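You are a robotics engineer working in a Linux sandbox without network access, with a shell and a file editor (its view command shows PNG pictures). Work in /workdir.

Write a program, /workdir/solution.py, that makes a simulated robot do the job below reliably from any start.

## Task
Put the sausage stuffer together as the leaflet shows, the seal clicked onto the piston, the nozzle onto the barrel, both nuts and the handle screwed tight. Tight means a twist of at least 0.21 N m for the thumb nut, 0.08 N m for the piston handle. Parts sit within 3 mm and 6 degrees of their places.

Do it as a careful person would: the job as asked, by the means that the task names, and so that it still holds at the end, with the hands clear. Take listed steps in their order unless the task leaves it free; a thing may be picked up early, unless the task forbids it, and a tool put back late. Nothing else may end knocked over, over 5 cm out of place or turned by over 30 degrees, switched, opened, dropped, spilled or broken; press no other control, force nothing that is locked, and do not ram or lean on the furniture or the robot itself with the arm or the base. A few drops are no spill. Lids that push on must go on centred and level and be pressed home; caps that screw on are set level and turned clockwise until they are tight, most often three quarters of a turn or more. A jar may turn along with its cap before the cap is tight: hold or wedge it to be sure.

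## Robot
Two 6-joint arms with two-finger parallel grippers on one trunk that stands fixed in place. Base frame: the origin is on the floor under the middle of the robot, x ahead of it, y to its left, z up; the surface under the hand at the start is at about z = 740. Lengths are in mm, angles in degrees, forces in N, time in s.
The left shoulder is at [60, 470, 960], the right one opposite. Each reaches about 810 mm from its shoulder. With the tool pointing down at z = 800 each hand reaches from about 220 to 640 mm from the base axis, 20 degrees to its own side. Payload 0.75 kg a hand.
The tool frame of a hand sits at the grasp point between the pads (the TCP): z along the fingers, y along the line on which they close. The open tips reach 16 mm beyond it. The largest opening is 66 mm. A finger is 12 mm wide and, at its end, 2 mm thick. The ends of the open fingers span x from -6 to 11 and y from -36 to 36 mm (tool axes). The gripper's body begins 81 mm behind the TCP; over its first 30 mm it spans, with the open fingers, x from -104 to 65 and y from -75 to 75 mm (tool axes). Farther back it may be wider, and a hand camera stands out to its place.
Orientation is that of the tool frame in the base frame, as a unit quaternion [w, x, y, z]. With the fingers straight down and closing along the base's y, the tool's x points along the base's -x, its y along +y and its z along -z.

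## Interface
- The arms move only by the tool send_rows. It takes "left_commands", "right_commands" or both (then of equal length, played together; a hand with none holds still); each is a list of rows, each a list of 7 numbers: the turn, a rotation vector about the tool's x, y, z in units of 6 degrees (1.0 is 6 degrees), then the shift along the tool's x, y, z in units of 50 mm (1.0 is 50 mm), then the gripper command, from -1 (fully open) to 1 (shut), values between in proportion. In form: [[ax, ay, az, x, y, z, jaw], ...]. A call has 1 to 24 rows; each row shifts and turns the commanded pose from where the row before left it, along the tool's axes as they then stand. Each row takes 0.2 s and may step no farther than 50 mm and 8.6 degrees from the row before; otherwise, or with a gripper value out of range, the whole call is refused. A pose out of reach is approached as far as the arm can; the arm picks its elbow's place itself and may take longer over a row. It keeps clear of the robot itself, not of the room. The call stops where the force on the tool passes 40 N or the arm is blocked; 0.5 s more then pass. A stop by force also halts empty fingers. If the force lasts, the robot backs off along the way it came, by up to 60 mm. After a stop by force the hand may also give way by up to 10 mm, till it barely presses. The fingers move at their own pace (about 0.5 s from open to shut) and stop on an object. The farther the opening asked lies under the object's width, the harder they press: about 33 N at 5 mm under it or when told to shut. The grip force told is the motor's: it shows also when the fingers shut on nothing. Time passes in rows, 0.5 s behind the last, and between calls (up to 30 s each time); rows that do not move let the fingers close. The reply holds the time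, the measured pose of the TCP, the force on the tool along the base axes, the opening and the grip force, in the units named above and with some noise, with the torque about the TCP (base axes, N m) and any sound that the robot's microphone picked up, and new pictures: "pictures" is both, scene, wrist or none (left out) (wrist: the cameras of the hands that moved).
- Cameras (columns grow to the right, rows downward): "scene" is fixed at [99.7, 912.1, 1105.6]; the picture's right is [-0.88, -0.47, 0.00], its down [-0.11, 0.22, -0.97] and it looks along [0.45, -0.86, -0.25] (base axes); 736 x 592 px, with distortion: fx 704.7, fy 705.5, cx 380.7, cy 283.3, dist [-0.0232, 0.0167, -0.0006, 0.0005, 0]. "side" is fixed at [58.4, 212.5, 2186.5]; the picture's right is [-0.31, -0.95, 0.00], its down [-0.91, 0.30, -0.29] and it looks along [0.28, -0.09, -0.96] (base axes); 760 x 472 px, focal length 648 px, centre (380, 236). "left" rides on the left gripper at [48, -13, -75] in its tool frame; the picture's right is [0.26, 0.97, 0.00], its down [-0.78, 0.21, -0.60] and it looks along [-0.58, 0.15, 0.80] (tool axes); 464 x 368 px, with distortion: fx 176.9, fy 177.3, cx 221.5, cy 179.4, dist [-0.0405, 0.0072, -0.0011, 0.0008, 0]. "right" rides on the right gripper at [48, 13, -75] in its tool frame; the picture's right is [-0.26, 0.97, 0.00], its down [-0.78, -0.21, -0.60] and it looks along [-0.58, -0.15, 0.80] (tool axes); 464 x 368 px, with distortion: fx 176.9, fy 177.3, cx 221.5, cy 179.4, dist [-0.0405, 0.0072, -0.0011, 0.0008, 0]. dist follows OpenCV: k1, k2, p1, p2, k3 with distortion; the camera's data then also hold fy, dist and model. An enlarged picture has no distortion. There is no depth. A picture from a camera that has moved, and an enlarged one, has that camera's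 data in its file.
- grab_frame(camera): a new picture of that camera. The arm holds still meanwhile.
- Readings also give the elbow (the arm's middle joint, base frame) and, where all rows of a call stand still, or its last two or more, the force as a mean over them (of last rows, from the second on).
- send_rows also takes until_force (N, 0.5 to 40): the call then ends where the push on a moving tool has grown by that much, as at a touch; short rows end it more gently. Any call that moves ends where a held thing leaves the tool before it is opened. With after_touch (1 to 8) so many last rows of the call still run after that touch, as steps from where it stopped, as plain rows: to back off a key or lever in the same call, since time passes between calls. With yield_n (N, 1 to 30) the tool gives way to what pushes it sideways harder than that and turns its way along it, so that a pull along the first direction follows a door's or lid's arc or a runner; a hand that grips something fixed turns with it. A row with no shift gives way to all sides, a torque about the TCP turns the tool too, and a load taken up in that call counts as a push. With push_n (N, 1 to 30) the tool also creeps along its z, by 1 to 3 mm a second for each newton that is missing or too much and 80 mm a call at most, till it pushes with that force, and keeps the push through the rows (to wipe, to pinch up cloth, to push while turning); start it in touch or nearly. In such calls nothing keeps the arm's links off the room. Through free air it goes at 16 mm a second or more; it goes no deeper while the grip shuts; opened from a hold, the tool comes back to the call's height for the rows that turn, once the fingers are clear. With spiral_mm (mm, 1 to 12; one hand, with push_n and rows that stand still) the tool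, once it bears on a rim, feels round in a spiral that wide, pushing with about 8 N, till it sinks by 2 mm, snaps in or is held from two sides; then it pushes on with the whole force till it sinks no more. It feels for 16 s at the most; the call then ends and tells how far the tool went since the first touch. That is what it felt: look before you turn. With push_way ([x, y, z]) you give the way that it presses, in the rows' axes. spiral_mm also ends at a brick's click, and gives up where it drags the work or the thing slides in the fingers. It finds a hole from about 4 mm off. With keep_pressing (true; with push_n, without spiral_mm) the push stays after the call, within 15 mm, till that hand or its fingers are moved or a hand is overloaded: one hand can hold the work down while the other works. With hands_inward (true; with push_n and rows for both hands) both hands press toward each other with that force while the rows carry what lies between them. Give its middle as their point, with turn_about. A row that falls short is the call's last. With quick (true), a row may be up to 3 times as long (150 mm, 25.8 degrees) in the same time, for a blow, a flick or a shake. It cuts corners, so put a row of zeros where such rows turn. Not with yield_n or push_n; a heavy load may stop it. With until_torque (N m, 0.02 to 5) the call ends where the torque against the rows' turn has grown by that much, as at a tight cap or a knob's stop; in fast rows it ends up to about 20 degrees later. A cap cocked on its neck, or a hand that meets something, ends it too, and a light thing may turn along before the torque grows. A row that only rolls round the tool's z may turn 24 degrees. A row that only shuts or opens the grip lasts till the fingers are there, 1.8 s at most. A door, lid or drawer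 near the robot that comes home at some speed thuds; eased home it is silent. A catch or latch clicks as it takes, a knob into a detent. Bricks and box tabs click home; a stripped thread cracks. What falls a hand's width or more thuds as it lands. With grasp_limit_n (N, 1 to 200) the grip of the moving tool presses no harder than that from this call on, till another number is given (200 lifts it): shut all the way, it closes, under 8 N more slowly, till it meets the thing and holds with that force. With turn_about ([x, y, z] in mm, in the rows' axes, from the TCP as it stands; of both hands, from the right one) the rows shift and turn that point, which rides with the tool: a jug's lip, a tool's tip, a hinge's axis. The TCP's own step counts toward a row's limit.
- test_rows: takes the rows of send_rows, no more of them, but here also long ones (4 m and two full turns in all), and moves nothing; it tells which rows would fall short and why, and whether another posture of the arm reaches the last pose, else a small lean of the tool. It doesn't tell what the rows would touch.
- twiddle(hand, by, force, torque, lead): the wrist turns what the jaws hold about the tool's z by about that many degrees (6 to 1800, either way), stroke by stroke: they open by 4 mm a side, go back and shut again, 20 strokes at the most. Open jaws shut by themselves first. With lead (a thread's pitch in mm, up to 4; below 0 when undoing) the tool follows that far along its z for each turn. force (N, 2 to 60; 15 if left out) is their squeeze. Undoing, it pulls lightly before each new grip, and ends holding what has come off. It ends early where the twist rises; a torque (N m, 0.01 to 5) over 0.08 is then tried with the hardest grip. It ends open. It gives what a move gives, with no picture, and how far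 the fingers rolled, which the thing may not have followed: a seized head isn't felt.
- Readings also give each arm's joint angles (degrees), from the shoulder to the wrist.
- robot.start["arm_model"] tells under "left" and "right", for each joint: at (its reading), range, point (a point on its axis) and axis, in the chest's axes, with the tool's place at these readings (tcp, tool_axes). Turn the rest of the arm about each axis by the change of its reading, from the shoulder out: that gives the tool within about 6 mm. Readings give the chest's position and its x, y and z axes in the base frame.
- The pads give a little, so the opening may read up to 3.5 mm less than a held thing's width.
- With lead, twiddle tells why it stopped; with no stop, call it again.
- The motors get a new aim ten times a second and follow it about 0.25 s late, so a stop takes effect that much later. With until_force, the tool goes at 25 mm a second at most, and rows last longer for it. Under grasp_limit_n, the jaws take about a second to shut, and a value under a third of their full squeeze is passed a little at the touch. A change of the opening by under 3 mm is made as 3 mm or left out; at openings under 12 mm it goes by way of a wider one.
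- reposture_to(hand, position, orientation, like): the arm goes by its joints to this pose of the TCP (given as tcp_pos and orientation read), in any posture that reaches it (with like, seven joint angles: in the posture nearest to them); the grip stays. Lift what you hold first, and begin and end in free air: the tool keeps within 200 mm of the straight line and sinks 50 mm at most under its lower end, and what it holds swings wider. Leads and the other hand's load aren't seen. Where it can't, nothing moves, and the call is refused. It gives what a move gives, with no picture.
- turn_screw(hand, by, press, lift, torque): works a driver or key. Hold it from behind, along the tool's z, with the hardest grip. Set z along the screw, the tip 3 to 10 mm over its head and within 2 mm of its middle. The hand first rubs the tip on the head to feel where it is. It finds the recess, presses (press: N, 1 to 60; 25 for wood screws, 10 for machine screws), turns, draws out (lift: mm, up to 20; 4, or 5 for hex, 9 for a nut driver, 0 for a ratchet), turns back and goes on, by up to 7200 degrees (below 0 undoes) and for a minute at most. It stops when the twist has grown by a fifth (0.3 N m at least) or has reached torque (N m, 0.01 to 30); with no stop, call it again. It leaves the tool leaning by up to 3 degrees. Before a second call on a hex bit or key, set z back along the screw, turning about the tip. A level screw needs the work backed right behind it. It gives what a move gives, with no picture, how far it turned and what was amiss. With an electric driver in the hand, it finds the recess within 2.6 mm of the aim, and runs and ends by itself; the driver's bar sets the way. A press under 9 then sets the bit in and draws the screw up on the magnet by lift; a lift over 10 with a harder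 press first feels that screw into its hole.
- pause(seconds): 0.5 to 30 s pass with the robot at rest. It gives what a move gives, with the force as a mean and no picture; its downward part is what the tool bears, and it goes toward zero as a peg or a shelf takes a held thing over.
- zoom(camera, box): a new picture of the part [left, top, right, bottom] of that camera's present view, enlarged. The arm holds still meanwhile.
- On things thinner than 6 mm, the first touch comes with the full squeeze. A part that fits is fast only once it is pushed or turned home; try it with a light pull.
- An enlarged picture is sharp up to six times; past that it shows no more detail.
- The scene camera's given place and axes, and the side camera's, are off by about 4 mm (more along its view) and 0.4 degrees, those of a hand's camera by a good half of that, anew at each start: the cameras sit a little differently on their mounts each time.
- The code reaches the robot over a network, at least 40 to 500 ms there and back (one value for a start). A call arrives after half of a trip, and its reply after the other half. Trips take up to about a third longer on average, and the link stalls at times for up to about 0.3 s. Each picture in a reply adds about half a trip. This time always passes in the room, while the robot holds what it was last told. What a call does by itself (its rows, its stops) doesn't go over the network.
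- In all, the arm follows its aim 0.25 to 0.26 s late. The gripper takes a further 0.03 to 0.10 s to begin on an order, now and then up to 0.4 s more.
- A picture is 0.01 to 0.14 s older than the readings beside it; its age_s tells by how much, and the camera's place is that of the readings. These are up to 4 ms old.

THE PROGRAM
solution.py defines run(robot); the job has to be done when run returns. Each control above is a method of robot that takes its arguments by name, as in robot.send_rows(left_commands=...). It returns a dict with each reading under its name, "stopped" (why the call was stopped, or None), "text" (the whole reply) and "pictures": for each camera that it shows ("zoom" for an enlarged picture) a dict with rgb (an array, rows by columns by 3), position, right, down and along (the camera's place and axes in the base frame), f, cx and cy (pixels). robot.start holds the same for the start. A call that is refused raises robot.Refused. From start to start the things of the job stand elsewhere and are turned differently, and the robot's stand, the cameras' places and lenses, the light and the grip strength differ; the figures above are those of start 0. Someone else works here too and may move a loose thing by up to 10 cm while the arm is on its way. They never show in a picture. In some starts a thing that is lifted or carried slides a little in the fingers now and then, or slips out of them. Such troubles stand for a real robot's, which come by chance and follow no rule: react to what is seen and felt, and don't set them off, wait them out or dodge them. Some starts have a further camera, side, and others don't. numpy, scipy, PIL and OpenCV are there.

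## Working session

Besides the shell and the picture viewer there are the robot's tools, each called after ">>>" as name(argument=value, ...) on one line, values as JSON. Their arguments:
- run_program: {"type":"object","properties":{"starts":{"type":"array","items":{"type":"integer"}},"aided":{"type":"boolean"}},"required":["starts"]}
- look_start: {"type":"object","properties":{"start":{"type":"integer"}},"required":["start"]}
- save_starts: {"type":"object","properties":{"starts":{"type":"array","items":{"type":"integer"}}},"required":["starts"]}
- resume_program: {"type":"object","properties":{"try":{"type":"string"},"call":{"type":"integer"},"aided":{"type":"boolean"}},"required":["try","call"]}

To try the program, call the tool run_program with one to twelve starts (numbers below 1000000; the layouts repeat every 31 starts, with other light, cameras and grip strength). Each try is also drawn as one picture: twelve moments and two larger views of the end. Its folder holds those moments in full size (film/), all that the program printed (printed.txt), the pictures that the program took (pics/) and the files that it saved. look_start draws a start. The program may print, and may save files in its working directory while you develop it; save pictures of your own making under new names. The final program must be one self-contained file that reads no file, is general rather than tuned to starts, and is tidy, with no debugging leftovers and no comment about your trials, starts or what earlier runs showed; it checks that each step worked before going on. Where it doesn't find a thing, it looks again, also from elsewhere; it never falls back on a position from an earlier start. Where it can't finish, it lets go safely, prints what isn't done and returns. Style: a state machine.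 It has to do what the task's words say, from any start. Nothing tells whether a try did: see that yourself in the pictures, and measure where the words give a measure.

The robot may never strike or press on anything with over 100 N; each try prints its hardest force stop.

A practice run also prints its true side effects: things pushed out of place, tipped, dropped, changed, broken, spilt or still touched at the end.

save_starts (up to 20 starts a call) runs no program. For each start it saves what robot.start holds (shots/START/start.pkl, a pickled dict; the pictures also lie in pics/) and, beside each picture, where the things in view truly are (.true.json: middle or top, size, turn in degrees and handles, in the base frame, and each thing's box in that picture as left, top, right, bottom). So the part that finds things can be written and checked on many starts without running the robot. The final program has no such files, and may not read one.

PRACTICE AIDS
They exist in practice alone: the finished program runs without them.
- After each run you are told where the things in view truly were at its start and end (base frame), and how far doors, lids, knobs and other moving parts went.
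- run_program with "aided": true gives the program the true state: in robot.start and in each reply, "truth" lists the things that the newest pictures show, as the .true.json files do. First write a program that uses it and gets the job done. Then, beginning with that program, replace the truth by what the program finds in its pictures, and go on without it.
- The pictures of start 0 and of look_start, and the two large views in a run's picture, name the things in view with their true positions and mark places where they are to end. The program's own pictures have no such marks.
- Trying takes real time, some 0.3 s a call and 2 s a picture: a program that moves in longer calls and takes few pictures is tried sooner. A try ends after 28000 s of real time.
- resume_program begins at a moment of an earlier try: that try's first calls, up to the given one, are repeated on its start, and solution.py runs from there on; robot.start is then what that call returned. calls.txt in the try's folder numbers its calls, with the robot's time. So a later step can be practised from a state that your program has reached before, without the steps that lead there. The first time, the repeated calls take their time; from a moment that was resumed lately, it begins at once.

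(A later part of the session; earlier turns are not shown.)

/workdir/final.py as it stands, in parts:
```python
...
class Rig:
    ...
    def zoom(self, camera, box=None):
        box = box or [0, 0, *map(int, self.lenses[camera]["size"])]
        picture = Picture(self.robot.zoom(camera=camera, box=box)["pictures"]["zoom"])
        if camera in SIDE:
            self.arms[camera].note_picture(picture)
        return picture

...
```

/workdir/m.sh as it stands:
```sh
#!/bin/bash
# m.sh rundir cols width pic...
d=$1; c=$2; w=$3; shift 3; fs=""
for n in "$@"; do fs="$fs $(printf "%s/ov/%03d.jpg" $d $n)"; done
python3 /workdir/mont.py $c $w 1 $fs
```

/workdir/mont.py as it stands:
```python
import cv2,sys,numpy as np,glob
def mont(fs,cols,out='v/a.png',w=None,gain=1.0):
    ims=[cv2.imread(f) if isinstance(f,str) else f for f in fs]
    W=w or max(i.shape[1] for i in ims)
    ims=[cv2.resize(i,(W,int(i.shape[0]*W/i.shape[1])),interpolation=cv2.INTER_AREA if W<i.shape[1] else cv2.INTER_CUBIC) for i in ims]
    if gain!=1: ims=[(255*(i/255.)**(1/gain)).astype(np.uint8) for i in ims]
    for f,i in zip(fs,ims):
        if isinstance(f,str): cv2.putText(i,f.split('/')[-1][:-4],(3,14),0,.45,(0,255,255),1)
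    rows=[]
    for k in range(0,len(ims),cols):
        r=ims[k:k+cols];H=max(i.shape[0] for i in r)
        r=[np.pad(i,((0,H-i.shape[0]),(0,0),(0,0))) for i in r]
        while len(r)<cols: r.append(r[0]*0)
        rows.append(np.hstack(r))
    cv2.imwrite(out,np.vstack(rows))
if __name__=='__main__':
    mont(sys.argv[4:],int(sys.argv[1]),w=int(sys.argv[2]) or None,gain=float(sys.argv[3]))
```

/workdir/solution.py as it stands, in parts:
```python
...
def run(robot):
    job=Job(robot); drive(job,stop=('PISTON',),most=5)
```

>>> run_program(starts=[1003])

```text
start 1003: the program ran to its end; ended at 463 s after 292 calls; force stops 0; side effects: none; picture: runs/054_start1003/film.png
truly, at the start (base frame, mm): stuffer base middle [391.0, 51.0, 826.0], turned 139.0 degrees; stuffer barrel middle [453.0, 466.0, 799.0], turned -87.0 degrees; stuffer piston middle [474.0, -361.0, 836.0], turned -87.0 degrees; guide bridge middle [375.0, -270.0, 751.0], turned 86.0 degrees; sausage nozzle middle [339.0, 326.0, 764.0], turned -87.0 degrees; piston seal middle [467.0, -241.0, 750.0], turned -87.0 degrees; thumb nut middle [270.0, 406.0, 754.0], turned 91.0 degrees; thumb nut middle [302.0, -346.0, 754.0], turned 26.0 degrees; piston handle middle [243.0, -308.0, 759.0], turned -90.0 degrees; parts tray middle [386.0, -306.0, 745.0], turned -87.0 degrees; oregano shaker middle [645.0, -201.0, 786.0], turned -90.0 degrees; fennel shaker middle [645.0, -277.0, 786.0], turned -90.0 degrees; parmesan shaker middle [645.0, -353.0, 786.0], turned -90.0 degrees; parts tray middle [645.0, -315.0, 745.0], turned -90.0 degrees; parts tray middle [393.0, 403.0, 752.0], turned -87.0 degrees; checked napkin middle [711.0, 1.0, 764.0], its own corners [[616.0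, -13.0, 741.0], [667.0, 84.0, 740.0], [750.0, 71.0, 741.0], [738.0, -130.0, 743.0]], 24% lying open
truly, at the end (base frame, mm): stuffer base middle [314.0, -33.0, 826.0], turned 103.0 degrees; stuffer barrel middle [330.0, -29.0, 814.0], turned 104.0 degrees; stuffer piston middle [474.0, -361.0, 836.0], turned -87.0 degrees; guide bridge middle [375.0, -270.0, 751.0], turned 86.0 degrees; sausage nozzle middle [415.0, -7.0, 781.0], turned 104.0 degrees; piston seal middle [474.0, -344.0, 764.0], turned 86.0 degrees; thumb nut middle [270.0, 406.0, 754.0], turned 91.0 degrees; thumb nut middle [302.0, -346.0, 754.0], turned 26.0 degrees; piston handle middle [243.0, -308.0, 759.0], turned -90.0 degrees; parts tray middle [386.0, -306.0, 745.0], turned -87.0 degrees; parts tray middle [393.0, 403.0, 752.0], turned -87.0 degrees; parmesan shaker middle [645.0, -353.0, 786.0], turned -90.0 degrees; chili shaker middle [645.0, -429.0, 786.0], turned -90.0 degrees; fennel shaker middle [645.0, -277.0, 786.0], turned -90.0 degrees; parts tray middle [645.0, -315.0, 745.0], turned -90.0 degrees; oregano shaker middle [645.0, -201.0, 786.0], turned -90.0 degrees
SURVEY
BASE
BASE
BASE
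BARREL
NOZZLE
SEAL
trouble: the seal slipped out of the right hand
RECOVER
SEAL
trouble: the seal slipped out of the right hand
RECOVER
SEAL
trouble: the seal can't be brought to its place
BASE
SEAL
trouble: the seal can't be brought to its place
RECOVER
SEAL
trouble: the seal is not where it was
RECOVER
SEAL
trouble: the seal can't be brought to its place
RECOVER
not done: seal, piston, bridge, first nut, second nut, handle
```

```bash
cd /workdir && grep -n "STATE SEAL" runs/054_start1003/log.txt | head -1; awk '/STATE SEAL/{f=1} f' runs/054_start1003/log.txt | cut -c1-220 | head -130
```

```text
159:STATE SEAL clock 262 real 421
STATE SEAL clock 262 real 421
 REACH seal right cost 3.1 lean 44 (463.3 -244.3 744.0 | yaw 0.5 tilt 0.0) to (469.9 -364.2 761.1 | yaw 178.2 tilt 0.0) call 167
  pic 107 right f=588: seal 0.95 n554 s1.8 w9 0.6 -2.8 1.7 -0.4 -0.4 -0.2
  pic 108 right f=439: seal 0.96 n416 s4.6 w26 10.0 -35.7 -0.1 -0.1 -0.1 -1.3
  pic 109 right f=492: seal 0.87 n563 s0.5 w3 0.1 -0.1 0.2 0.0 -0.0 0.2
  gripped tool (503.3 -265.1 764.7 | yaw -70.6 tilt 135.5) open 6.1 F [-2.9 -2.4  1.7] M [ 0.02 -0.05  0.  ] call 186
  pic 110 right f=345: seal 0.85 n335 s2.4 w10 1.1 -0.9 -5.4 0.8 -3.4 0.5
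  call 189 send_rows stopped in row 6 (right hand): the held thing left the tool; the commanded pose is now the measured one heard: thud / stopped in row 6 (right hand): the held thing left the tool; the commanded pose i
TROUBLE SEAL Dropped('the seal slipped out of the right hand') call 189
   at run > go > fit_seal > bring > carry_on > arrive > go_near > go > travel > _follow > follow > play
SAVED 189 at call 189
STATE RECOVER clock 297 real 467
  pic 111 scene f=2382: base 0.81 n747 s2.9 w1 0.5 -0.9 0.1 0.0 -0.0 0.5
  pic 112 sweep right seal f=393 step 5.6 0.0s: 1.79 (458 -290); 0.29 (486 -374); 0.17 (508 -222)
  pic 113 try right seal tilt0 level f=1058 score 0.94 n568 s0.9 (457.9 -291.4 743.6 | yaw -0.3 tilt 0.3)
  pic 114 try right seal tilt0 lean f=1058 score 0.96 n565 s0.6 (457.8 -291.2 743.3 | yaw -1.1 tilt 1.3)
  pic 115 right f=975: piston 0.93 n524 s1.2 w5 1.0 -0.5 2.5 -0.1 -0.1 0.7
  pic 116 right f=752: bridge 1.02 n336 s1.7 w4 -0.3 -3.0 -3.0 -0.2 0.0 -0.1
  pic 117 left f=1023: first nut 1.09 n85 s0.8 w5 0.8 -0.8 -0.8 -0.1 -0.1 0.1
  pic 118 right f=1050: second nut 1.05 n103 s1.1 w2 0.3 -1.2 -0.7 -0.0 0.0 0.1
  pic 119 right f=906: handle 0.68 n241 s1.1 w3 0.7 -0.4 -0.9 0.0 -0.1 -0.1
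 RECOVERED SEAL seal(457.4 -293.7 744.0 | yaw -0.3 tilt 0.2)
SAVED 206 at call 206
STATE SEAL clock 321 real 506
 REACH seal right cost 3.1 lean 44 (457.4 -293.7 744.0 | yaw -0.3 tilt 0.2) to (470.1 -367.9 761.1 | yaw 18.9 tilt 0.2) call 206
  pic 120 right f=518: seal 0.93 n487 s1.2 w3 -0.5 -0.0 0.1 -0.3 -0.1 0.2
  pic 121 right f=439: seal 0.90 n466 s0.9 w2 -0.3 0.3 0.1 -0.0 -0.0 -0.0
  pic 122 right f=502: seal 0.89 n572 s0.7 w2 0.2 0.1 0.3 -0.0 -0.0 -0.0
  gripped tool (489.2 -288.7 766.0 | yaw -90.1 tilt 135.9) open 5.4 F [ 0.1  0.2 -0. ] M [0.02 0.05 0.03] call 216
  pic 123 right f=348: seal 0.85 n352 s1.8 w11 -0.0 -3.2 2.2 0.3 2.1 3.6
  pic 124 right f=348: seal 0.81 n349 s0.7 w4 0.2 0.1 -0.2 1.1 -0.2 0.1
  pic 125 scene f=3411: piston 0.80 n240 s1.6 w2 0.2 4.9 2.1 0.0 0.0 -0.2
  call 223 send_rows stopped in row 6 (right hand): the held thing left the tool; the commanded pose is now the measured one heard: thud / stopped in row 6 (right hand): the held thing left the tool; the commanded pose i
TROUBLE SEAL Dropped('the seal slipped out of the right hand') call 223
   at run > go > fit_seal > bring > carry_on > arrive > go > travel > _follow > follow > play
SAVED 223 at call 223
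STATE RECOVER clock 354 real 561
  pic 126 scene f=2383: base 0.81 n782 s1.0 w1 0.1 -0.1 0.0 0.0 0.0 0.0
  pic 127 right f=1058: seal* REJECT 0.39 n353 s2.8 w8 3.7 -1.1 -12.8 -0.6 2.0 -1.2
  pic 128 right f=1059: seal* 0.48 n300 s2.0 w5 -2.0 -2.0 -8.1 -0.1 0.0 -0.0
  pic 129 right f=1059: seal* 0.45 n367 s3.2 w4 0.5 0.6 -8.8 -1.5 2.0 0.0
  pic 130 sweep right seal f=310 step 3.6 0.0s: 0.56 (469 -353); 0.24 (361 -479)
  pic 131 try right seal tilt0 level f=1046 score 0.53 n352 s2.1 (467.6 -352.8 748.7 | yaw -1.8 tilt 0.0)
  pic 132 try right seal tilt0 lean f=1046 score 0.59 n514 s3.2 (467.6 -354.0 754.4 | yaw -0.1 tilt 11.2)
  pic 133 right f=1059: piston 0.85 n471 s0.7 w3 -0.1 0.5 1.0 0.1 0.0 0.1
  pic 134 right f=738: bridge 1.02 n336 s1.6 w2 1.5 -0.9 -2.4 -0.1 0.1 -0.0
  pic 135 left f=1021: first nut 1.10 n82 s1.2 w1 -0.1 0.2 -1.0 -0.0 -0.0 -0.0
  pic 136 right f=1034: second nut 0.97 n106 s1.0 w1 0.4 -0.2 -0.5 -0.0 -0.0 0.0
  pic 137 right f=922: handle 0.86 n265 s1.1 w1 0.3 -0.1 -0.8 -0.0 -0.0 0.0
 RECOVERED SEAL seal(467.9 -355.6 750.2 | yaw -0.2 tilt 11.3)
SAVED 245 at call 245
STATE SEAL clock 384 real 605
TROUBLE SEAL OutOfReach("the seal can't be brought to its place") call 245
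   at run > go > fit_seal > bring > fetch
SAVED 245 at call 245
STATE BASE clock 384 real 606
SAVED 245 at call 245
STATE SEAL clock 384 real 607
TROUBLE SEAL OutOfReach("the seal can't be brought to its place") call 245
   at run > go > fit_seal > bring > fetch
SAVED 245 at call 245
STATE RECOVER clock 384 real 608
  pic 138 scene f=2383: base 0.81 n782 s0.6 w1 0.1 -0.1 0.0 0.0 0.0 0.0
  pic 139 right f=1058: seal* 0.47 n382 s1.6 w4 1.7 -0.3 1.8 -0.4 -0.3 -0.1
  pic 140 right f=1059: seal* 0.50 n463 s1.4 w4 1.0 0.3 1.9 -0.2 -0.1 -0.1
  pic 141 right f=1059: seal 0.76 n488 s1.8 w3 -0.3 0.5 4.4 -0.0 -0.1 0.1
  pic 142 right f=816: piston* 0.68 n486 s3.1 w1 -0.9 0.2 0.8 0.0 -0.0 -0.2
  pic 143 right f=538: bridge 0.92 n242 s0.9 w1 -0.1 -0.0 -1.9 0.0 -0.0 0.0
  pic 144 left f=1023: first nut 1.10 n82 s1.1 w1 0.3 -0.1 -0.6 -0.0 -0.0 -0.0
  pic 145 right f=1022: second nut 0.89 n94 s0.6 w1 -0.2 -0.3 -0.7 0.0 0.0 0.0
  pic 146 right f=771: handle 0.77 n178 s0.8 w1 0.1 0.5 -0.8 0.0 -0.0 -0.0
 RECOVERED SEAL seal(468.3 -355.0 753.8 | yaw -0.2 tilt 11.8)
SAVED 261 at call 261
STATE SEAL clock 406 real 640
 REACH seal right cost 3.6 lean 47 (468.3 -355.0 753.8 | yaw -0.2 tilt 11.8) to (468.8 -369.4 761.2 | yaw 118.8 tilt 0.0) call 261
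  pic 147 right f=621: seal* 0.47 n450 s1.9 w5 2.1 -0.9 2.6 -0.1 -0.4 -0.3
  pic 148 right f=447: seal* 0.47 n376 s0.7 w2 -0.5 0.1 0.5 -0.1 0.0 0.1
  pic 149 right f=505: seal REJECT 0.42 n469 s1.6 w13 -0.2 -0.3 1.4 -0.0 -0.0 0.3
TROUBLE SEAL Trouble('the seal is not where it was') call 269
   at run > go > fit_seal > bring > fetch > take > reach_for > watch
SAVED 269 at call 269
STATE RECOVER clock 422 real 661
  pic 150 scene f=2383: base 0.81 n783 s0.5 w1 0.1 -0.0 0.0 0.0 -0.0 0.0
  pic 151 right f=1046: seal* 0.50 n287 s3.3 w8 0.3 0.3 -16.9 -1.4 4.0 -0.5
  pic 152 right f=1043: seal* REJECT 0.44 n331 s1.4 w9 0.1 0.3 -4.7 -0.7 -0.5 4.9
  pic 153 right f=1059: seal* REJECT 0.56 n355 s5.0 w10 -1.1 15.3 6.2 0.2 -0.1 0.3
  pic 154 sweep right seal f=297 step 3.8 0.0s: 0.46 (467 -353)
  pic 155 try right seal tilt0 level f=1044 score 0.46 n298 s1.1 (468.8 -352.1 743.5 | yaw -0.7 tilt 0.0)
  pic 156 try right seal tilt0 lean f=1044 score 0.94 n440 s4.4 (469.0 -354.1 753.2 | yaw -2.7 tilt 21.8)
  pic 157 right f=857: piston 0.77 n523 s0.8 w3 -0.4 0.2 1.2 0.0 -0.0 0.1
  pic 158 right f=680: bridge 0.94 n120 s0.6 w1 0.0 0.1 -0.7 0.0 0.0 -0.0
  pic 159 left f=1023: first nut 1.10 n78 s0.6 w1 0.1 0.0 -0.9 -0.0 -0.0 -0.0
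  pic 160 right f=1009: second nut 0.97 n95 s0.7 w1 -0.2 0.2 -0.2 0.0 0.0 -0.1
  pic 161 right f=823: handle 0.79 n201 s0.6 w1 0.2 0.3 -0.4 0.0 0.0 -0.0
 RECOVERED SEAL seal(469.5 -355.6 749.9 | yaw -2.7 tilt 21.8)
SAVED 292 at call 292
STATE SEAL clock 460 real 719
TROUBLE SEAL OutOfReach("the seal can't be brought to its place") call 292
   at run > go > fit_seal > bring > fetch
SAVED 292 at call 292
STATE RECOVER clock 460 real 719
END done ['barrel', 'nozzle'] clock 460 real 719
```

```bash
cd /workdir && ./m.sh runs/054_start1003 3 500 110 123 124 127 132 141 149 153 156
```

```text
(no output)
```

View /workdir/v/a.png

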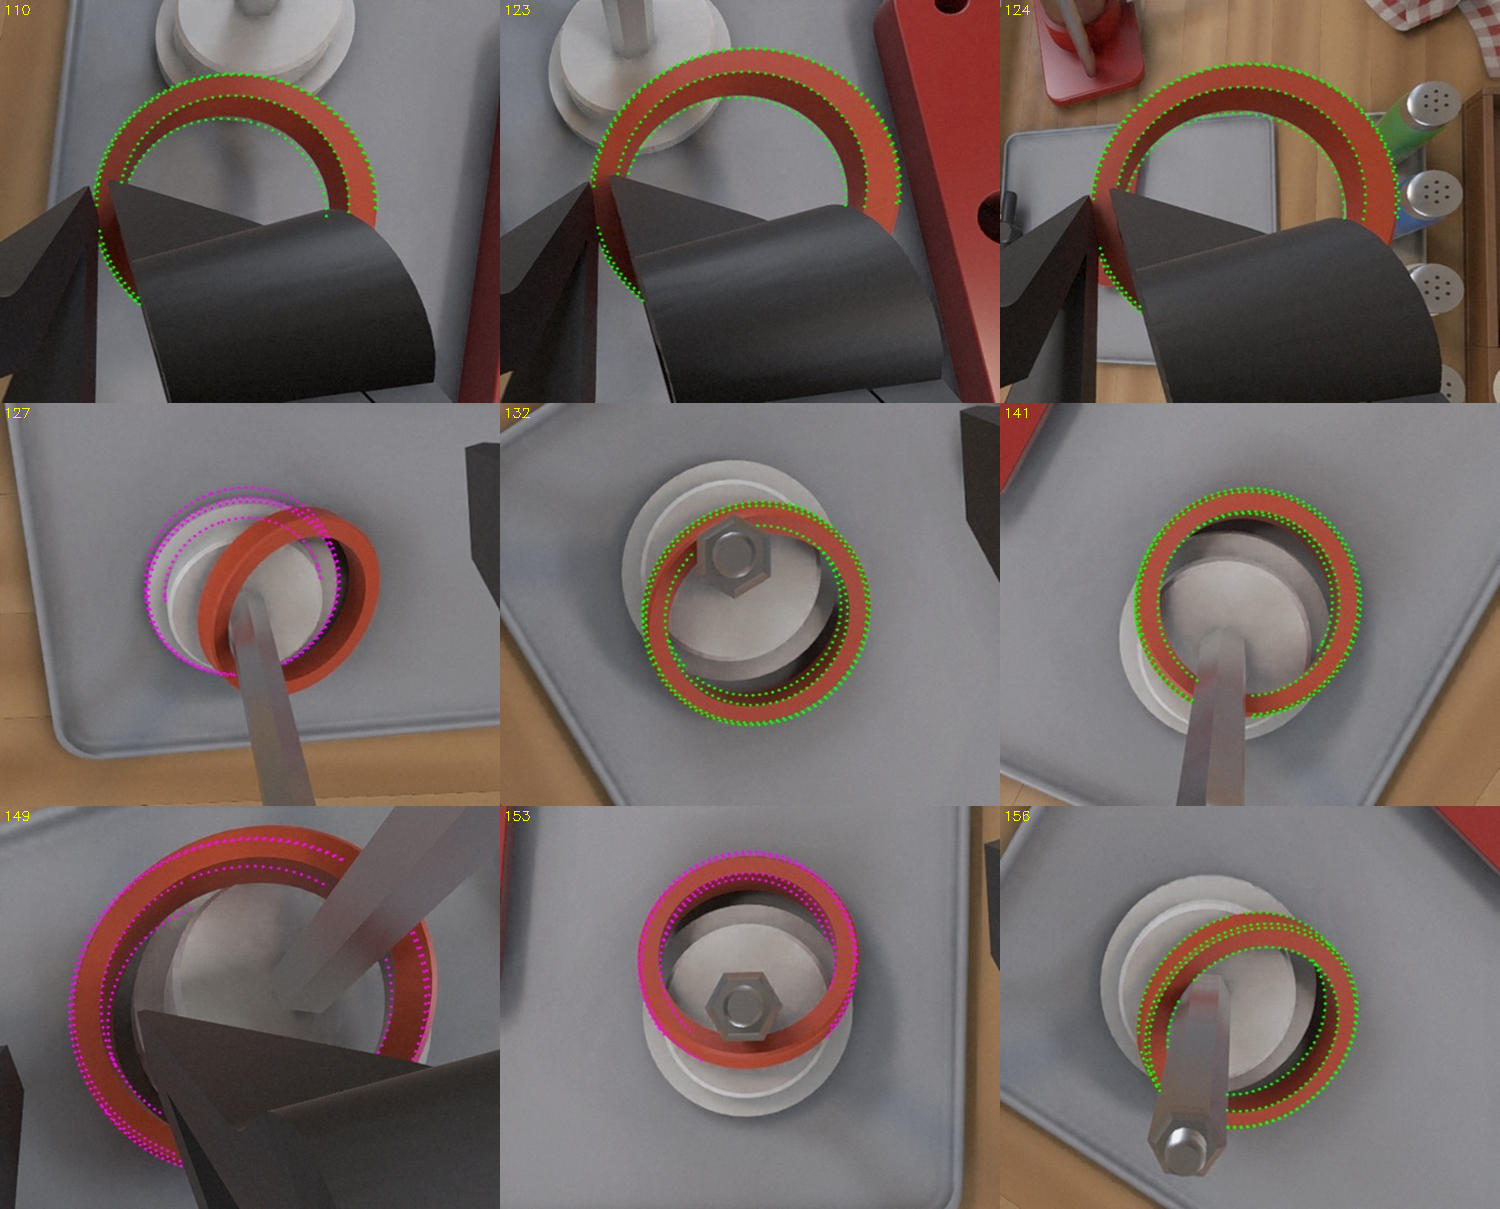

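```bash
cd /workdir && cat > zp.py <<'E'
import sys,glob,os,subprocess
d,a,b=sys.argv[1],int(sys.argv[2]),int(sys.argv[3])
calls=[l.split() for l in open(d+'/calls.txt')]
z=[int(c[0]) for c in calls if c[3] in('zoom','grab_frame')]
p=sorted(f for f in glob.glob(d+'/pics/*.png') if not os.path.basename(f).startswith('000'))
p.sort(key=lambda f:int(os.path.basename(f).split('_')[0]))
sel=[(c,f) for c,f in zip(z,p) if a<=c<=b]
print(len(z),len(p),[(c,os.path.basename(f)[:4]) for c,f in sel])
subprocess.run(['python3','mont.py',sys.argv[4] if len(sys.argv)>4 else '4',sys.argv[5] if len(sys.argv)>5 else '380','0.75']+[f for c,f in sel])
E
cat mont.py; python3 zp.py runs/052_start1003 193 253
```

```text
import cv2,sys,numpy as np,glob
def mont(fs,cols,out='v/a.png',w=None,gain=1.0):
    ims=[cv2.imread(f) if isinstance(f,str) else f for f in fs]
    W=w or max(i.shape[1] for i in ims)
    ims=[cv2.resize(i,(W,int(i.shape[0]*W/i.shape[1])),interpolation=cv2.INTER_AREA if W<i.shape[1] else cv2.INTER_CUBIC) for i in ims]
    if gain!=1: ims=[(255*(i/255.)**(1/gain)).astype(np.uint8) for i in ims]
    for f,i in zip(fs,ims):
        if isinstance(f,str): cv2.putText(i,f.split('/')[-1][:-4],(3,14),0,.45,(0,255,255),1)
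    rows=[]
    for k in range(0,len(ims),cols):
        r=ims[k:k+cols];H=max(i.shape[0] for i in r)
        r=[np.pad(i,((0,H-i.shape[0]),(0,0),(0,0))) for i in r]
        while len(r)<cols: r.append(r[0]*0)
        rows.append(np.hstack(r))
    cv2.imwrite(out,np.vstack(rows))
if __name__=='__main__':
    mont(sys.argv[4:],int(sys.argv[1]),w=int(sys.argv[2]) or None,gain=float(sys.argv[3]))
221 221 [(193, '225_'), (197, '230_'), (200, '233_'), (202, '236_'), (204, '238_'), (206, '240_'), (208, '242_'), (215, '250_'), (217, '252_'), (218, '253_'), (220, '255_'), (233, '269_'), (234, '270_'), (244, '281_'), (245, '282_'), (247, '284_'), (250, '288_'), (251, '289_'), (253, '291_')]
```

View /workdir/v/a.png

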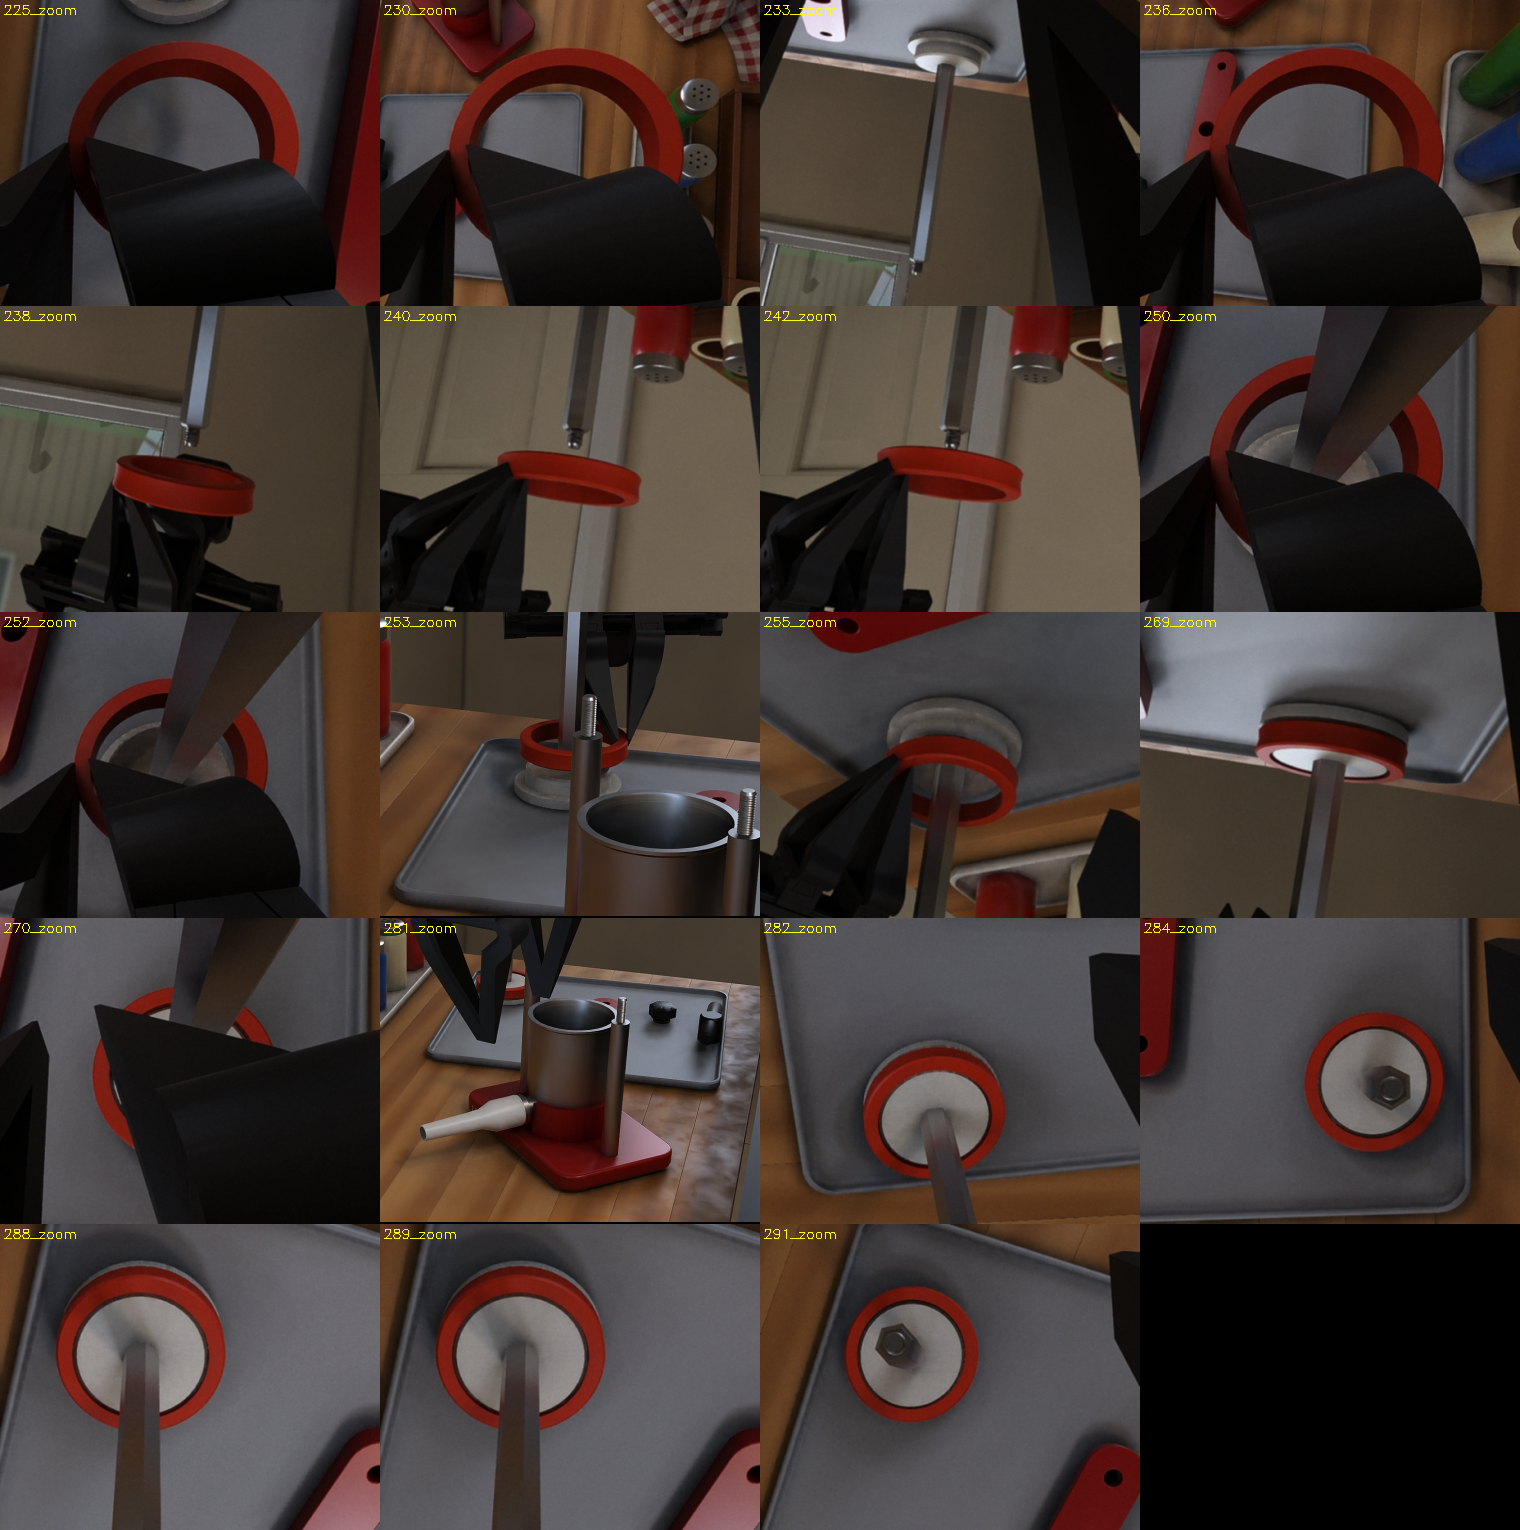

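```bash
cd /workdir && cat > solution.py <<'E'
def run(robot):
    s=robot.start
    print('\n'.join(l for l in s['text'].split('\n') if l.startswith(('right','stop'))))
    robot.grab_frame(camera='right')
    robot.zoom(camera='scene',box=[330,40,630,280])
    robot.zoom(camera='side',box=[420,100,700,330])
E
```

```text
(no output)
```

>>> resume_program(try="052_start1003", call=237)

```text
start 1003: the program ran to its end; ended at 379 s after 3 calls; force stops 0; side effects: none; picture: runs/055_start1003/film.png
truly, at the start (base frame, mm): stuffer base middle [391.0, 51.0, 826.0], turned 139.0 degrees; stuffer barrel middle [453.0, 466.0, 799.0], turned -87.0 degrees; stuffer piston middle [474.0, -361.0, 836.0], turned -87.0 degrees; guide bridge middle [375.0, -270.0, 751.0], turned 86.0 degrees; sausage nozzle middle [339.0, 326.0, 764.0], turned -87.0 degrees; piston seal middle [467.0, -241.0, 750.0], turned -87.0 degrees; thumb nut middle [270.0, 406.0, 754.0], turned 91.0 degrees; thumb nut middle [302.0, -346.0, 754.0], turned 26.0 degrees; piston handle middle [243.0, -308.0, 759.0], turned -90.0 degrees; parts tray middle [386.0, -306.0, 745.0], turned -87.0 degrees; oregano shaker middle [645.0, -201.0, 786.0], turned -90.0 degrees; fennel shaker middle [645.0, -277.0, 786.0], turned -90.0 degrees; parmesan shaker middle [645.0, -353.0, 786.0], turned -90.0 degrees; parts tray middle [645.0, -315.0, 745.0], turned -90.0 degrees; parts tray middle [393.0, 403.0, 752.0], turned -87.0 degrees; checked napkin middle [711.0, 1.0, 764.0], its own corners [[616.0, -13.0, 741.0], [667.0, 84.0, 740.0], [750.0, 71.0, 741.0], [738.0, -130.0, 743.0]], 24% lying open
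truly, at the end (base frame, mm): stuffer base middle [352.0, -29.0, 826.0], turned 133.0 degrees; stuffer barrel middle [364.0, -18.0, 814.0], turned 133.0 degrees; stuffer piston middle [486.0, -353.0, 836.0], turned -87.0 degrees; guide bridge middle [375.0, -270.0, 751.0], turned 86.0 degrees; sausage nozzle middle [429.0, 43.0, 780.0], turned 133.0 degrees; piston seal middle [486.0, -353.0, 759.0], turned 96.0 degrees; thumb nut middle [270.0, 406.0, 754.0], turned 91.0 degrees; thumb nut middle [302.0, -346.0, 754.0], turned 26.0 degrees; piston handle middle [243.0, -308.0, 759.0], turned -90.0 degrees; parts tray middle [386.0, -306.0, 745.0], turned -87.0 degrees; parmesan shaker middle [645.0, -353.0, 786.0], turned -90.0 degrees; chili shaker middle [645.0, -429.0, 786.0], turned -90.0 degrees; fennel shaker middle [645.0, -277.0, 786.0], turned -90.0 degrees; parts tray middle [393.0, 403.0, 752.0], turned -87.0 degrees; parts tray middle [645.0, -315.0, 745.0], turned -90.0 degrees; oregano shaker middle [645.0, -201.0, 786.0], turned -90.0 degrees
right_tcp_pos: [381.2, -362.8, 975.6]
right_orientation: [-0.405, 0.099, 0.908, 0.034]
right_contact_force: [-2.4, -0.4, -0.1]
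right_ft_torque: [0.0, -0.02, -0.04]
right_opening: 64.1
right_gripper_force: 0.0
right_joint angles: [9.6, 26.8, 0.0, 81.1, 17.1, 117.3, 23.5]
right_elbow: [246.0, -438.9, 1200.9]
right joints allow a turn about the tool's z of: [150.0, -190.0]
stops so far: 1
```

>>> resume_program(try="052_start1003", call=238)

```text
start 1003: the program ran to its end; ended at 384 s after 3 calls; force stops 1, the hardest at 48 N; side effects: sp piston is still touched; picture: runs/056_start1003/film.png
truly, at the start (base frame, mm): stuffer base middle [391.0, 51.0, 826.0], turned 139.0 degrees; stuffer barrel middle [453.0, 466.0, 799.0], turned -87.0 degrees; stuffer piston middle [474.0, -361.0, 836.0], turned -87.0 degrees; guide bridge middle [375.0, -270.0, 751.0], turned 86.0 degrees; sausage nozzle middle [339.0, 326.0, 764.0], turned -87.0 degrees; piston seal middle [467.0, -241.0, 750.0], turned -87.0 degrees; thumb nut middle [270.0, 406.0, 754.0], turned 91.0 degrees; thumb nut middle [302.0, -346.0, 754.0], turned 26.0 degrees; piston handle middle [243.0, -308.0, 759.0], turned -90.0 degrees; parts tray middle [386.0, -306.0, 745.0], turned -87.0 degrees; oregano shaker middle [645.0, -201.0, 786.0], turned -90.0 degrees; fennel shaker middle [645.0, -277.0, 786.0], turned -90.0 degrees; parmesan shaker middle [645.0, -353.0, 786.0], turned -90.0 degrees; parts tray middle [645.0, -315.0, 745.0], turned -90.0 degrees; parts tray middle [393.0, 403.0, 752.0], turned -87.0 degrees; checked napkin middle [711.0, 1.0, 764.0], its own corners [[616.0, -13.0, 741.0], [667.0, 84.0, 740.0], [750.0, 71.0, 741.0], [738.0, -130.0, 743.0]], 24% lying open
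truly, at the end (base frame, mm): stuffer base middle [352.0, -29.0, 826.0], turned 133.0 degrees; stuffer barrel middle [364.0, -18.0, 814.0], turned 133.0 degrees; stuffer piston middle [517.0, -322.0, 842.0], turned -56.0 degrees; guide bridge middle [375.0, -270.0, 751.0], turned 86.0 degrees; sausage nozzle middle [429.0, 43.0, 780.0], turned 133.0 degrees; piston seal middle [504.0, -351.0, 772.0], turned 127.0 degrees; thumb nut middle [270.0, 406.0, 754.0], turned 91.0 degrees; thumb nut middle [302.0, -346.0, 754.0], turned 26.0 degrees; piston handle middle [243.0, -308.0, 759.0], turned -90.0 degrees; fennel shaker middle [645.0, -277.0, 786.0], turned -90.0 degrees; parts tray middle [386.0, -306.0, 745.0], turned -87.0 degrees; parmesan shaker middle [645.0, -353.0, 786.0], turned -90.0 degrees; oregano shaker middle [645.0, -201.0, 786.0], turned -90.0 degrees; parts tray middle [645.0, -315.0, 745.0], turned -90.0 degrees; chili shaker middle [645.0, -429.0, 786.0], turned -90.0 degrees; parts tray middle [393.0, 403.0, 752.0], turned -87.0 degrees
right_tcp_pos: [489.3, -310.7, 917.8]
right_orientation: [-0.229, -0.606, 0.69, -0.323]
right_contact_force: [0.8, 0.9, 3.6]
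right_ft_torque: [0.08, -0.18, 0.01]
right_opening: 64.1
right_gripper_force: 0.5
right_joint angles: [36.2, 38.3, 0.0, 71.9, -39.2, 96.3, -41.2]
right_elbow: [248.0, -331.9, 1157.9]
right joints allow a turn about the tool's z of: [210.0, -130.0]
stops so far: 2, the hardest at 48 N
stopped in row 24 (right hand): the force on the tool passed its limit at 48 N (the readings are from after the stop); the commanded pose is now the measured one
```

```bash
cd /workdir && ls runs/055_start1003/pics runs/056_start1003/pics | tail -30; python3 mont.py 3 520 1.3 $(ls runs/055_start1003/pics/*.png | tail -3) $(ls runs/056_start1003/pics/*.png | tail -3); cat src/route.py src/room.py
```

```text
runs/055_start1003/pics:
275_right.json
275_right.png
276_zoom.json
276_zoom.png
277_zoom.json
277_zoom.png

runs/056_start1003/pics:
277_right.json
277_right.png
278_zoom.json
278_zoom.png
279_zoom.json
279_zoom.png
from room import *

# ------------------------------------------------------ postures and routes

WORKING_LOW = np.array([-75, -75, 27, -120, 16, -158])
WORKING_HIGH = np.array([125, 66, 160, 120, 118, 158])


def strain(q):
    """A cost that grows as postures near the limits within which the arm works well, and is endless beyond."""
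    _, _, elbow, roll, pitch, spin = np.moveaxis(q, -1, 0)
    over = np.array([(50 - elbow) / 12, (elbow - 135) / 20, (abs(roll) - 60) / 40, (40 - pitch) / 14,
                     (pitch - 100) / 10, (abs(spin) - 70) / 60])
    return np.where(((q > WORKING_LOW) & (q < WORKING_HIGH)).all(-1), (np.maximum(over, 0) ** 2).sum(0), np.inf)


def lifted(hand, q, rise):
    """The posture with the tool that much higher, drawn in towards the shoulder as far as needed."""
    T = forward(hand, q)
    inward = heading(bearing(shoulder(hand) - T[:3, 3]))
    for back in range(0, 260, 20):
        high = inverse(hand, frame(rise * UP + back * inward) @ T, q)
        if high is not None and high[2] > min(q[2], 35) - 1:
            return high if high[4] < JOINT_HIGH[4] - 4 and abs(high - q)[3:].max() < 120 else None
    return None


def between(hand, a, b):
    """Postures from a to b, some 25 mm apart, with the tool's tilt changing evenly."""
    A, B = forward(hand, a), forward(hand, b)
    count = int(max(abs(b - a) / [3, 3, 4, 6, 6, 7])) + 1
    path = []
    for s in np.arange(1, count + 1) / count:
        q = a + s * (b - a)
        T = forward(hand, q)
        up = T[:3, :3] @ ((1 - s) * A[2, :3] + s * B[2, :3])
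        level = inverse(hand, about(apply(T, (0, 0, -WRIST_TO_TCP)), swing(up, UP)) @ T, q)
        path.append((q, level))
    steps = np.diff([a] + [q if level is None else level for q, level in path], axis=0)
    even = abs(steps).max() < 14 and all(level is not None and 12 < level[4] < 122 and abs(level).max() < 170
                                         for _, level in path)
    return [level if even else q for q, level in path]


def route(room, start, goal, opening, load=()):
    """A joint path that keeps clear of everything, or None."""
    hand, known = room.hand, {}

    def clearance(q):
        key = tuple(q.round(2))
        if key not in known:
            known[key] = room.clearance(q, opening, load)
        return known[key]

    def free(path):
        """Near a tight start or goal less room will do."""
        for q in sorted(path, key=lambda q: hash(q[1])):
            T = forward(hand, q)
            if clearance(q) < min(margin, *[spare - 2.5 + max(0.15 * (gap(T, end)[0] - alongside), -1)
                                            for end, spare in ends]):
                return False
        return True

    def paced(path):
        """The path with shorter steps where it is tight."""
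        return [a + (b - a) * share for a, b in zip([start, *path], path)
                for share in ((0.5, 1) if min(clearance(a), clearance(b)) < 15 else (1,))]

    ends = [(forward(hand, q), clearance(q)) for q in (start, goal)]
    for margin, alongside, patience in ((28, 0, 25), (12, 0, 90), (10, 100, 90)):
        firsts, lasts = [(0, start)], [(0, goal)]
        for rise in (40, 90, 150, 220, 300):
            for found, q in ((firsts, start), (lasts, goal)):
                high = lifted(hand, q, rise)
                if high is not None and free(between(hand, q, high)):
                    found.append((rise, high))
        options = [(up + down, [a, b]) for up, a in firsts for down, b in lasts]
        for share in (0.5, 0.0, 1.0):
            for fold in (85, 105):
                via = start + share * (goal - start)
                via[1:5] = 65 - fold, fold, 0, 100
                options += [(cost + 600, [a, via, b]) for cost, (a, b) in options[:len(firsts) * len(lasts)]]
        for _, vias in sorted(options, key=lambda option: option[0])[:patience]:
            stops = [start, *vias, goal]
            legs = [between(hand, a, b) for a, b in zip(stops, stops[1:]) if a is not b]
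            if all(free(leg) for leg in legs):
                return paced([q for leg in legs for q in leg])
    return None


def viewpoints(hand, target, ranges, slants):
    """Tool frames from which the hand's camera sees a point; `slants` pairs its elevation with the tool's lean."""
    home, found = bearing(shoulder(hand) - target), []
    for distance in ranges:
        for side in home + np.arange(-100, 101, 25):
            for height, lean in slants:
                T = tool_frame((0, 0, 0), side - 10 * SIDE[hand], lean)
                eye = apply(frame(target) @ rz(side) @ ry(-height), (distance, 0, 0))
                found.append(frame(eye - (T @ CAMERA_MOUNT[hand])[:3, 3]) @ T)
    found = np.array(found)
    return found[(strain(inverses(hand, found)) < 3) & (found[:, 0, 3] > 170)]
from world import *

# --------------------------------------------------------------- clearance


def prism(hx, hy, r, z0, z1, T=np.eye(4), wall=1e6):
    """A solid for distance tests: a rounded rectangle, hollow if `wall` is given, from z0 to z1."""
    return T @ shift(z=(z0 + z1) / 2), (hx, hy, r, wall, (z1 - z0) / 2)


def cylinder(r, z0, z1, T=np.eye(4), wall=1e6):
    return prism(r, r, r, z0, z1, T, wall)


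def box(x0, x1, y0, y1, z0, z1):
    return prism((x1 - x0) / 2, (y1 - y0) / 2, 0, z0, z1, shift((x0 + x1) / 2, (y0 + y1) / 2))


def limb(a, b, r):
    return cylinder(r, -r / 2, np.linalg.norm(b - a) + r / 2, frame(a, swing(UP, b - a)))


SOLIDS = {
    "base": [prism(62.5, 100, 19.5, 0, PLATE), cylinder(47.2, PLATE, CUP_TOP, wall=6.4),
             *[cylinder(radius, 0, top, shift(y=y))
               for y in (POST_Y, -POST_Y) for radius, top in ((8, POST_SHOULDER), (4, STUD_TOP))]],
    "barrel": [cylinder(40.5, 0, BARREL_TOP, wall=2.6), cylinder(12.5, 40, SPIGOT_X, shift(z=OUTLET_Z) @ ry(90))],
    "nozzle": [cylinder(15, 0, 30, ry(90)), cylinder(9, 30, 100, ry(90))],
    "piston": [cylinder(r, 0, top) for r, top in ((36, FLANGE), (29, HUB_TOP), (7.8, ROD_TOP), (4, PISTON_TOP))],
    "seal": [cylinder(36.5, 0, 12, wall=7.2)],
    "bridge": [prism(17, 93, 16.5, 0, BRIDGE_THICKNESS)],
    "nut": [cylinder(15.5, 0, 19)],
    "handle": [cylinder(13, 0, 30), cylinder(8.5, -50, 50, shift(z=20) @ ry(90))],
    "tray": [prism(160, 140, 20, 0, 10, wall=5)],
}
# The two rests on the left tray that the nozzle lies on at first, in the nozzle's frame, and that frame in the tray's.
CRADLE, CRADLED = [box(9, 17, -19.5, 19.5, -20, 1), box(70, 78, -12.5, 12.5, -20, 1)], shift(8, 75, 24)
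ROBOT = [box(-400, 180, -630, 630, 0, 830), *[cylinder(80, -130, 40, frame(shoulder(hand))) for hand in SIDE]]
TRAYS = ("left tray", "right tray")
BERTH = {"arm": 15, "robot": 6, "clutter": 5}


def gripper_body(hand):
    y = -12.6 * SIDE[hand]
    return [box(-23, 23, -76, 76, -101, -76), box(-38, 25, -22, 22, -145, -101), box(25, 65, y - 12, y + 12, -100, -76),
            prism(23.5, 24, 0, -14, 14, shift(-88, 0, -121) @ ry(27)), box(-72, -38, -22, 22, -140, -112)]


def skin(solids, spacing):
    """Points on the surface of solids."""
    points = []
    for T, (hx, hy, r, _, hz) in solids:
        corners = oblong(hx, hy, r, int(r * 1.6 / spacing) + 2)
        sides = zip(corners, np.roll(corners, -1, 0))
        ring = np.concatenate([np.linspace(a, b, int(np.ceil(np.linalg.norm(b - a) / spacing - 1e-6)), endpoint=False)
                               for a, b in sides])
        levels = np.linspace(-hz, hz, int(2 * hz / spacing) + 2)
        points += [apply(T, np.c_[ring, np.full(len(ring), z)]) for z in levels]
    return np.concatenate(points)


def finger_points():
    z = np.r_[16, 12, 7, np.arange(0, -72, -8.0)]
    x0, x1, y0, y1 = (np.interp(z, FINGER[:, 0], FINGER[:, k]) for k in (1, 2, 3, 4))
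    x0, x1 = np.minimum(x0, TIP_X - 8), np.maximum(x1, TIP_X + 8)
    return np.concatenate([np.c_[x0 + s * (x1 - x0), y, z] for s in (0, 0.33, 0.67, 1) for y in (y0, y1)])


FINGER_POINTS = finger_points()
BODY_POINTS = {hand: skin(gripper_body(hand), 12) for hand in SIDE}
PART_POINTS = {kind: skin(solids, 12) for kind, solids in SOLIDS.items()}


def floor_height(world, points):
    """The height of what a loose part would rest on at each point."""
    height = np.full(len(points), TABLE)
    for name, half, rise in [(tray, (157, 137), TRAY_FLOOR - TABLE) for tray in TRAYS] + [("base", (62, 100), PLATE)]:
        if name in world.parts:
            height[(abs(apply(inv(world.pose(name)), points)[:, :2]) < half).all(1)] = TABLE + rise
    return height


def work_area(world):
    """Least and greatest x and y of the part of the table that the trays show to be there."""
    corners = np.concatenate([apply(world.pose(tray), PART_POINTS["tray"])[:, :2] for tray in TRAYS])
    return corners.min(0), corners.max(0)


def cradle_pose(world):
    """Where the cradle is. While the nozzle lies in it, that tells it better than the tray does."""
    T = world.pose("left tray") @ CRADLED
    if world.footing("nozzle") == "nozzle":
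        nozzle = world.pose("nozzle")
        if gap(nozzle, T)[0] < 40 and nozzle[2, 3] > T[2, 3] - 3 and abs(wrap(yaw_of(nozzle) - yaw_of(T))) < 12:
            return shift(*nozzle[:2, 3], T[2, 3]) @ rz(yaw_of(nozzle))
    return T


def thing_solids(world):
    found = [("table", *box(-400, 1500, -1500, 1500, 0, TABLE))] + [("robot", *solid) for solid in ROBOT]
    for name in world.parts:
        T = world.pose(name)
        found += [(name, T @ local, size) for local, size in SOLIDS[kind_of(name)]]
        if name in TRAYS:
            found.append(("table", *prism(160, 140, 20, 0, TRAY_FLOOR - TABLE, T)))
        if name == "left tray":
            found += [("cradle", cradle_pose(world) @ local, size) for local, size in CRADLE]
    if all(tray in world.parts for tray in TRAYS):
        back = max(world.pose(name)[0, 3] + (170 if name in TRAYS else 130)
                   for name in (*TRAYS, "base") if name in world.parts)
        found.append(("clutter", *prism(300, 1500, 0, -100, 300, shift(back, 0, TABLE) @ ry(15) @ shift(300))))
    return found


def arm_solids(world, hand):
    T, points, half = world.pose(hand), chain(hand, world.joints[hand])[1], world.openings[hand] / 2
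    solids = gripper_body(hand) + [box(-28, 28, -half - 28, half + 28, -76, -25),
                                   box(-18, 16, -half - 20, half + 20, -25, 16)]
    if world.screwing == hand:
        solids += [cylinder(110, -150, -76), cylinder(half + 32, -76, -25)]
    limbs = [limb(a, b, 45) for a, b in zip(points[1:4], [*points[2:4], apply(T, (0, 0, -150))])]
    return [("arm", T @ local, size) for local, size in solids] + [("arm", *solid) for solid in limbs]


class Room:
    """What one arm has to keep clear of, as the world model stands."""

    def __init__(self, world, hand, things=True, other_arm=True, table_weight=1.0):
        self.world, self.hand = world, hand
        found = (thing_solids(world) if things else []) + (arm_solids(world, OTHER[hand]) if other_arm else [])
        self.names = np.array([name for name, _, _ in found])
        self.back = np.array([inv(T)[:3] for _, T, _ in found], np.float32)
        self.sizes = np.array([size for _, _, size in found], np.float32)
        self.berth = np.array([BERTH.get(name, 0) for name in self.names], np.float32)
        self.weight = np.where(self.names == "table", table_weight, 1.0)

    def distances(self, points, which=slice(None)):
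        X = self.back[which] @ np.r_[points.T, [np.ones(len(points))]].astype(np.float32)
        hx, hy, r, wall, hz = self.sizes[which].T[:, :, None]
        a, b = abs(X[:, 0]) - hx + r, abs(X[:, 1]) - hy + r
        flat = np.hypot(np.maximum(a, 0), np.maximum(b, 0)) + np.minimum(np.maximum(a, b), 0) - r
        flat, up = np.maximum(flat, -flat - wall), abs(X[:, 2]) - hz
        inside = np.minimum(np.maximum(flat, up), 0)
        return np.hypot(np.maximum(flat, 0), np.maximum(up, 0)) + inside - self.berth[which, None]

    def nearest(self, points, ignore=(), within=40):
        """The least distance from the points to any solid."""
        middle = (points.min(0) + points.max(0)) / 2
        near = self.distances(middle[None])[:, 0] < np.linalg.norm(points - middle, axis=1).max() + within
        for name in ignore:
            near &= self.names != name
        return float((self.distances(points, near).min(1) * self.weight[near]).min(initial=within))

    def gaps(self, points, ignore=()):
        """The distance from each point to the nearest solid."""
        return self.distances(points, ~np.isin(self.names, ignore)).min(0, initial=1000)

    def finger_room(self, T, opening, ignore=()):
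        finger = FINGER_POINTS + [0, opening / 2, 0]
        return self.nearest(apply(T, np.r_[finger, finger * [1, -1, 1]]), ignore)

    def clearance(self, q, opening, load=(), mating=(), T=None, enough=-np.inf):
        """Room to spare for the arm at q; no more is tested once it is under `enough`. `load` lists the
        carried parts with their poses in the hand. They may touch the things `mating`."""
        T = self.world.tool(self.hand, q) if T is None else T
        carried = [name for name, _ in load]
        least = self.finger_room(T, opening, carried)
        if least > enough:
            least = min(least, self.nearest(apply(T, BODY_POINTS[self.hand]), carried) - 2)
        for name, local in load:
            if least > enough:
                least = min(least, self.nearest(apply(T @ local, PART_POINTS[kind_of(name)]), [*carried, *mating]))
        if least > enough:
            joints = chain(self.hand, q)[1]
            arm = np.r_[np.linspace(joints[2], joints[3], 9), np.linspace(joints[3], apply(T, (0, 0, -150)), 3)]
            least = min(least, self.nearest(arm, carried, 80) - 40)
        return least
```

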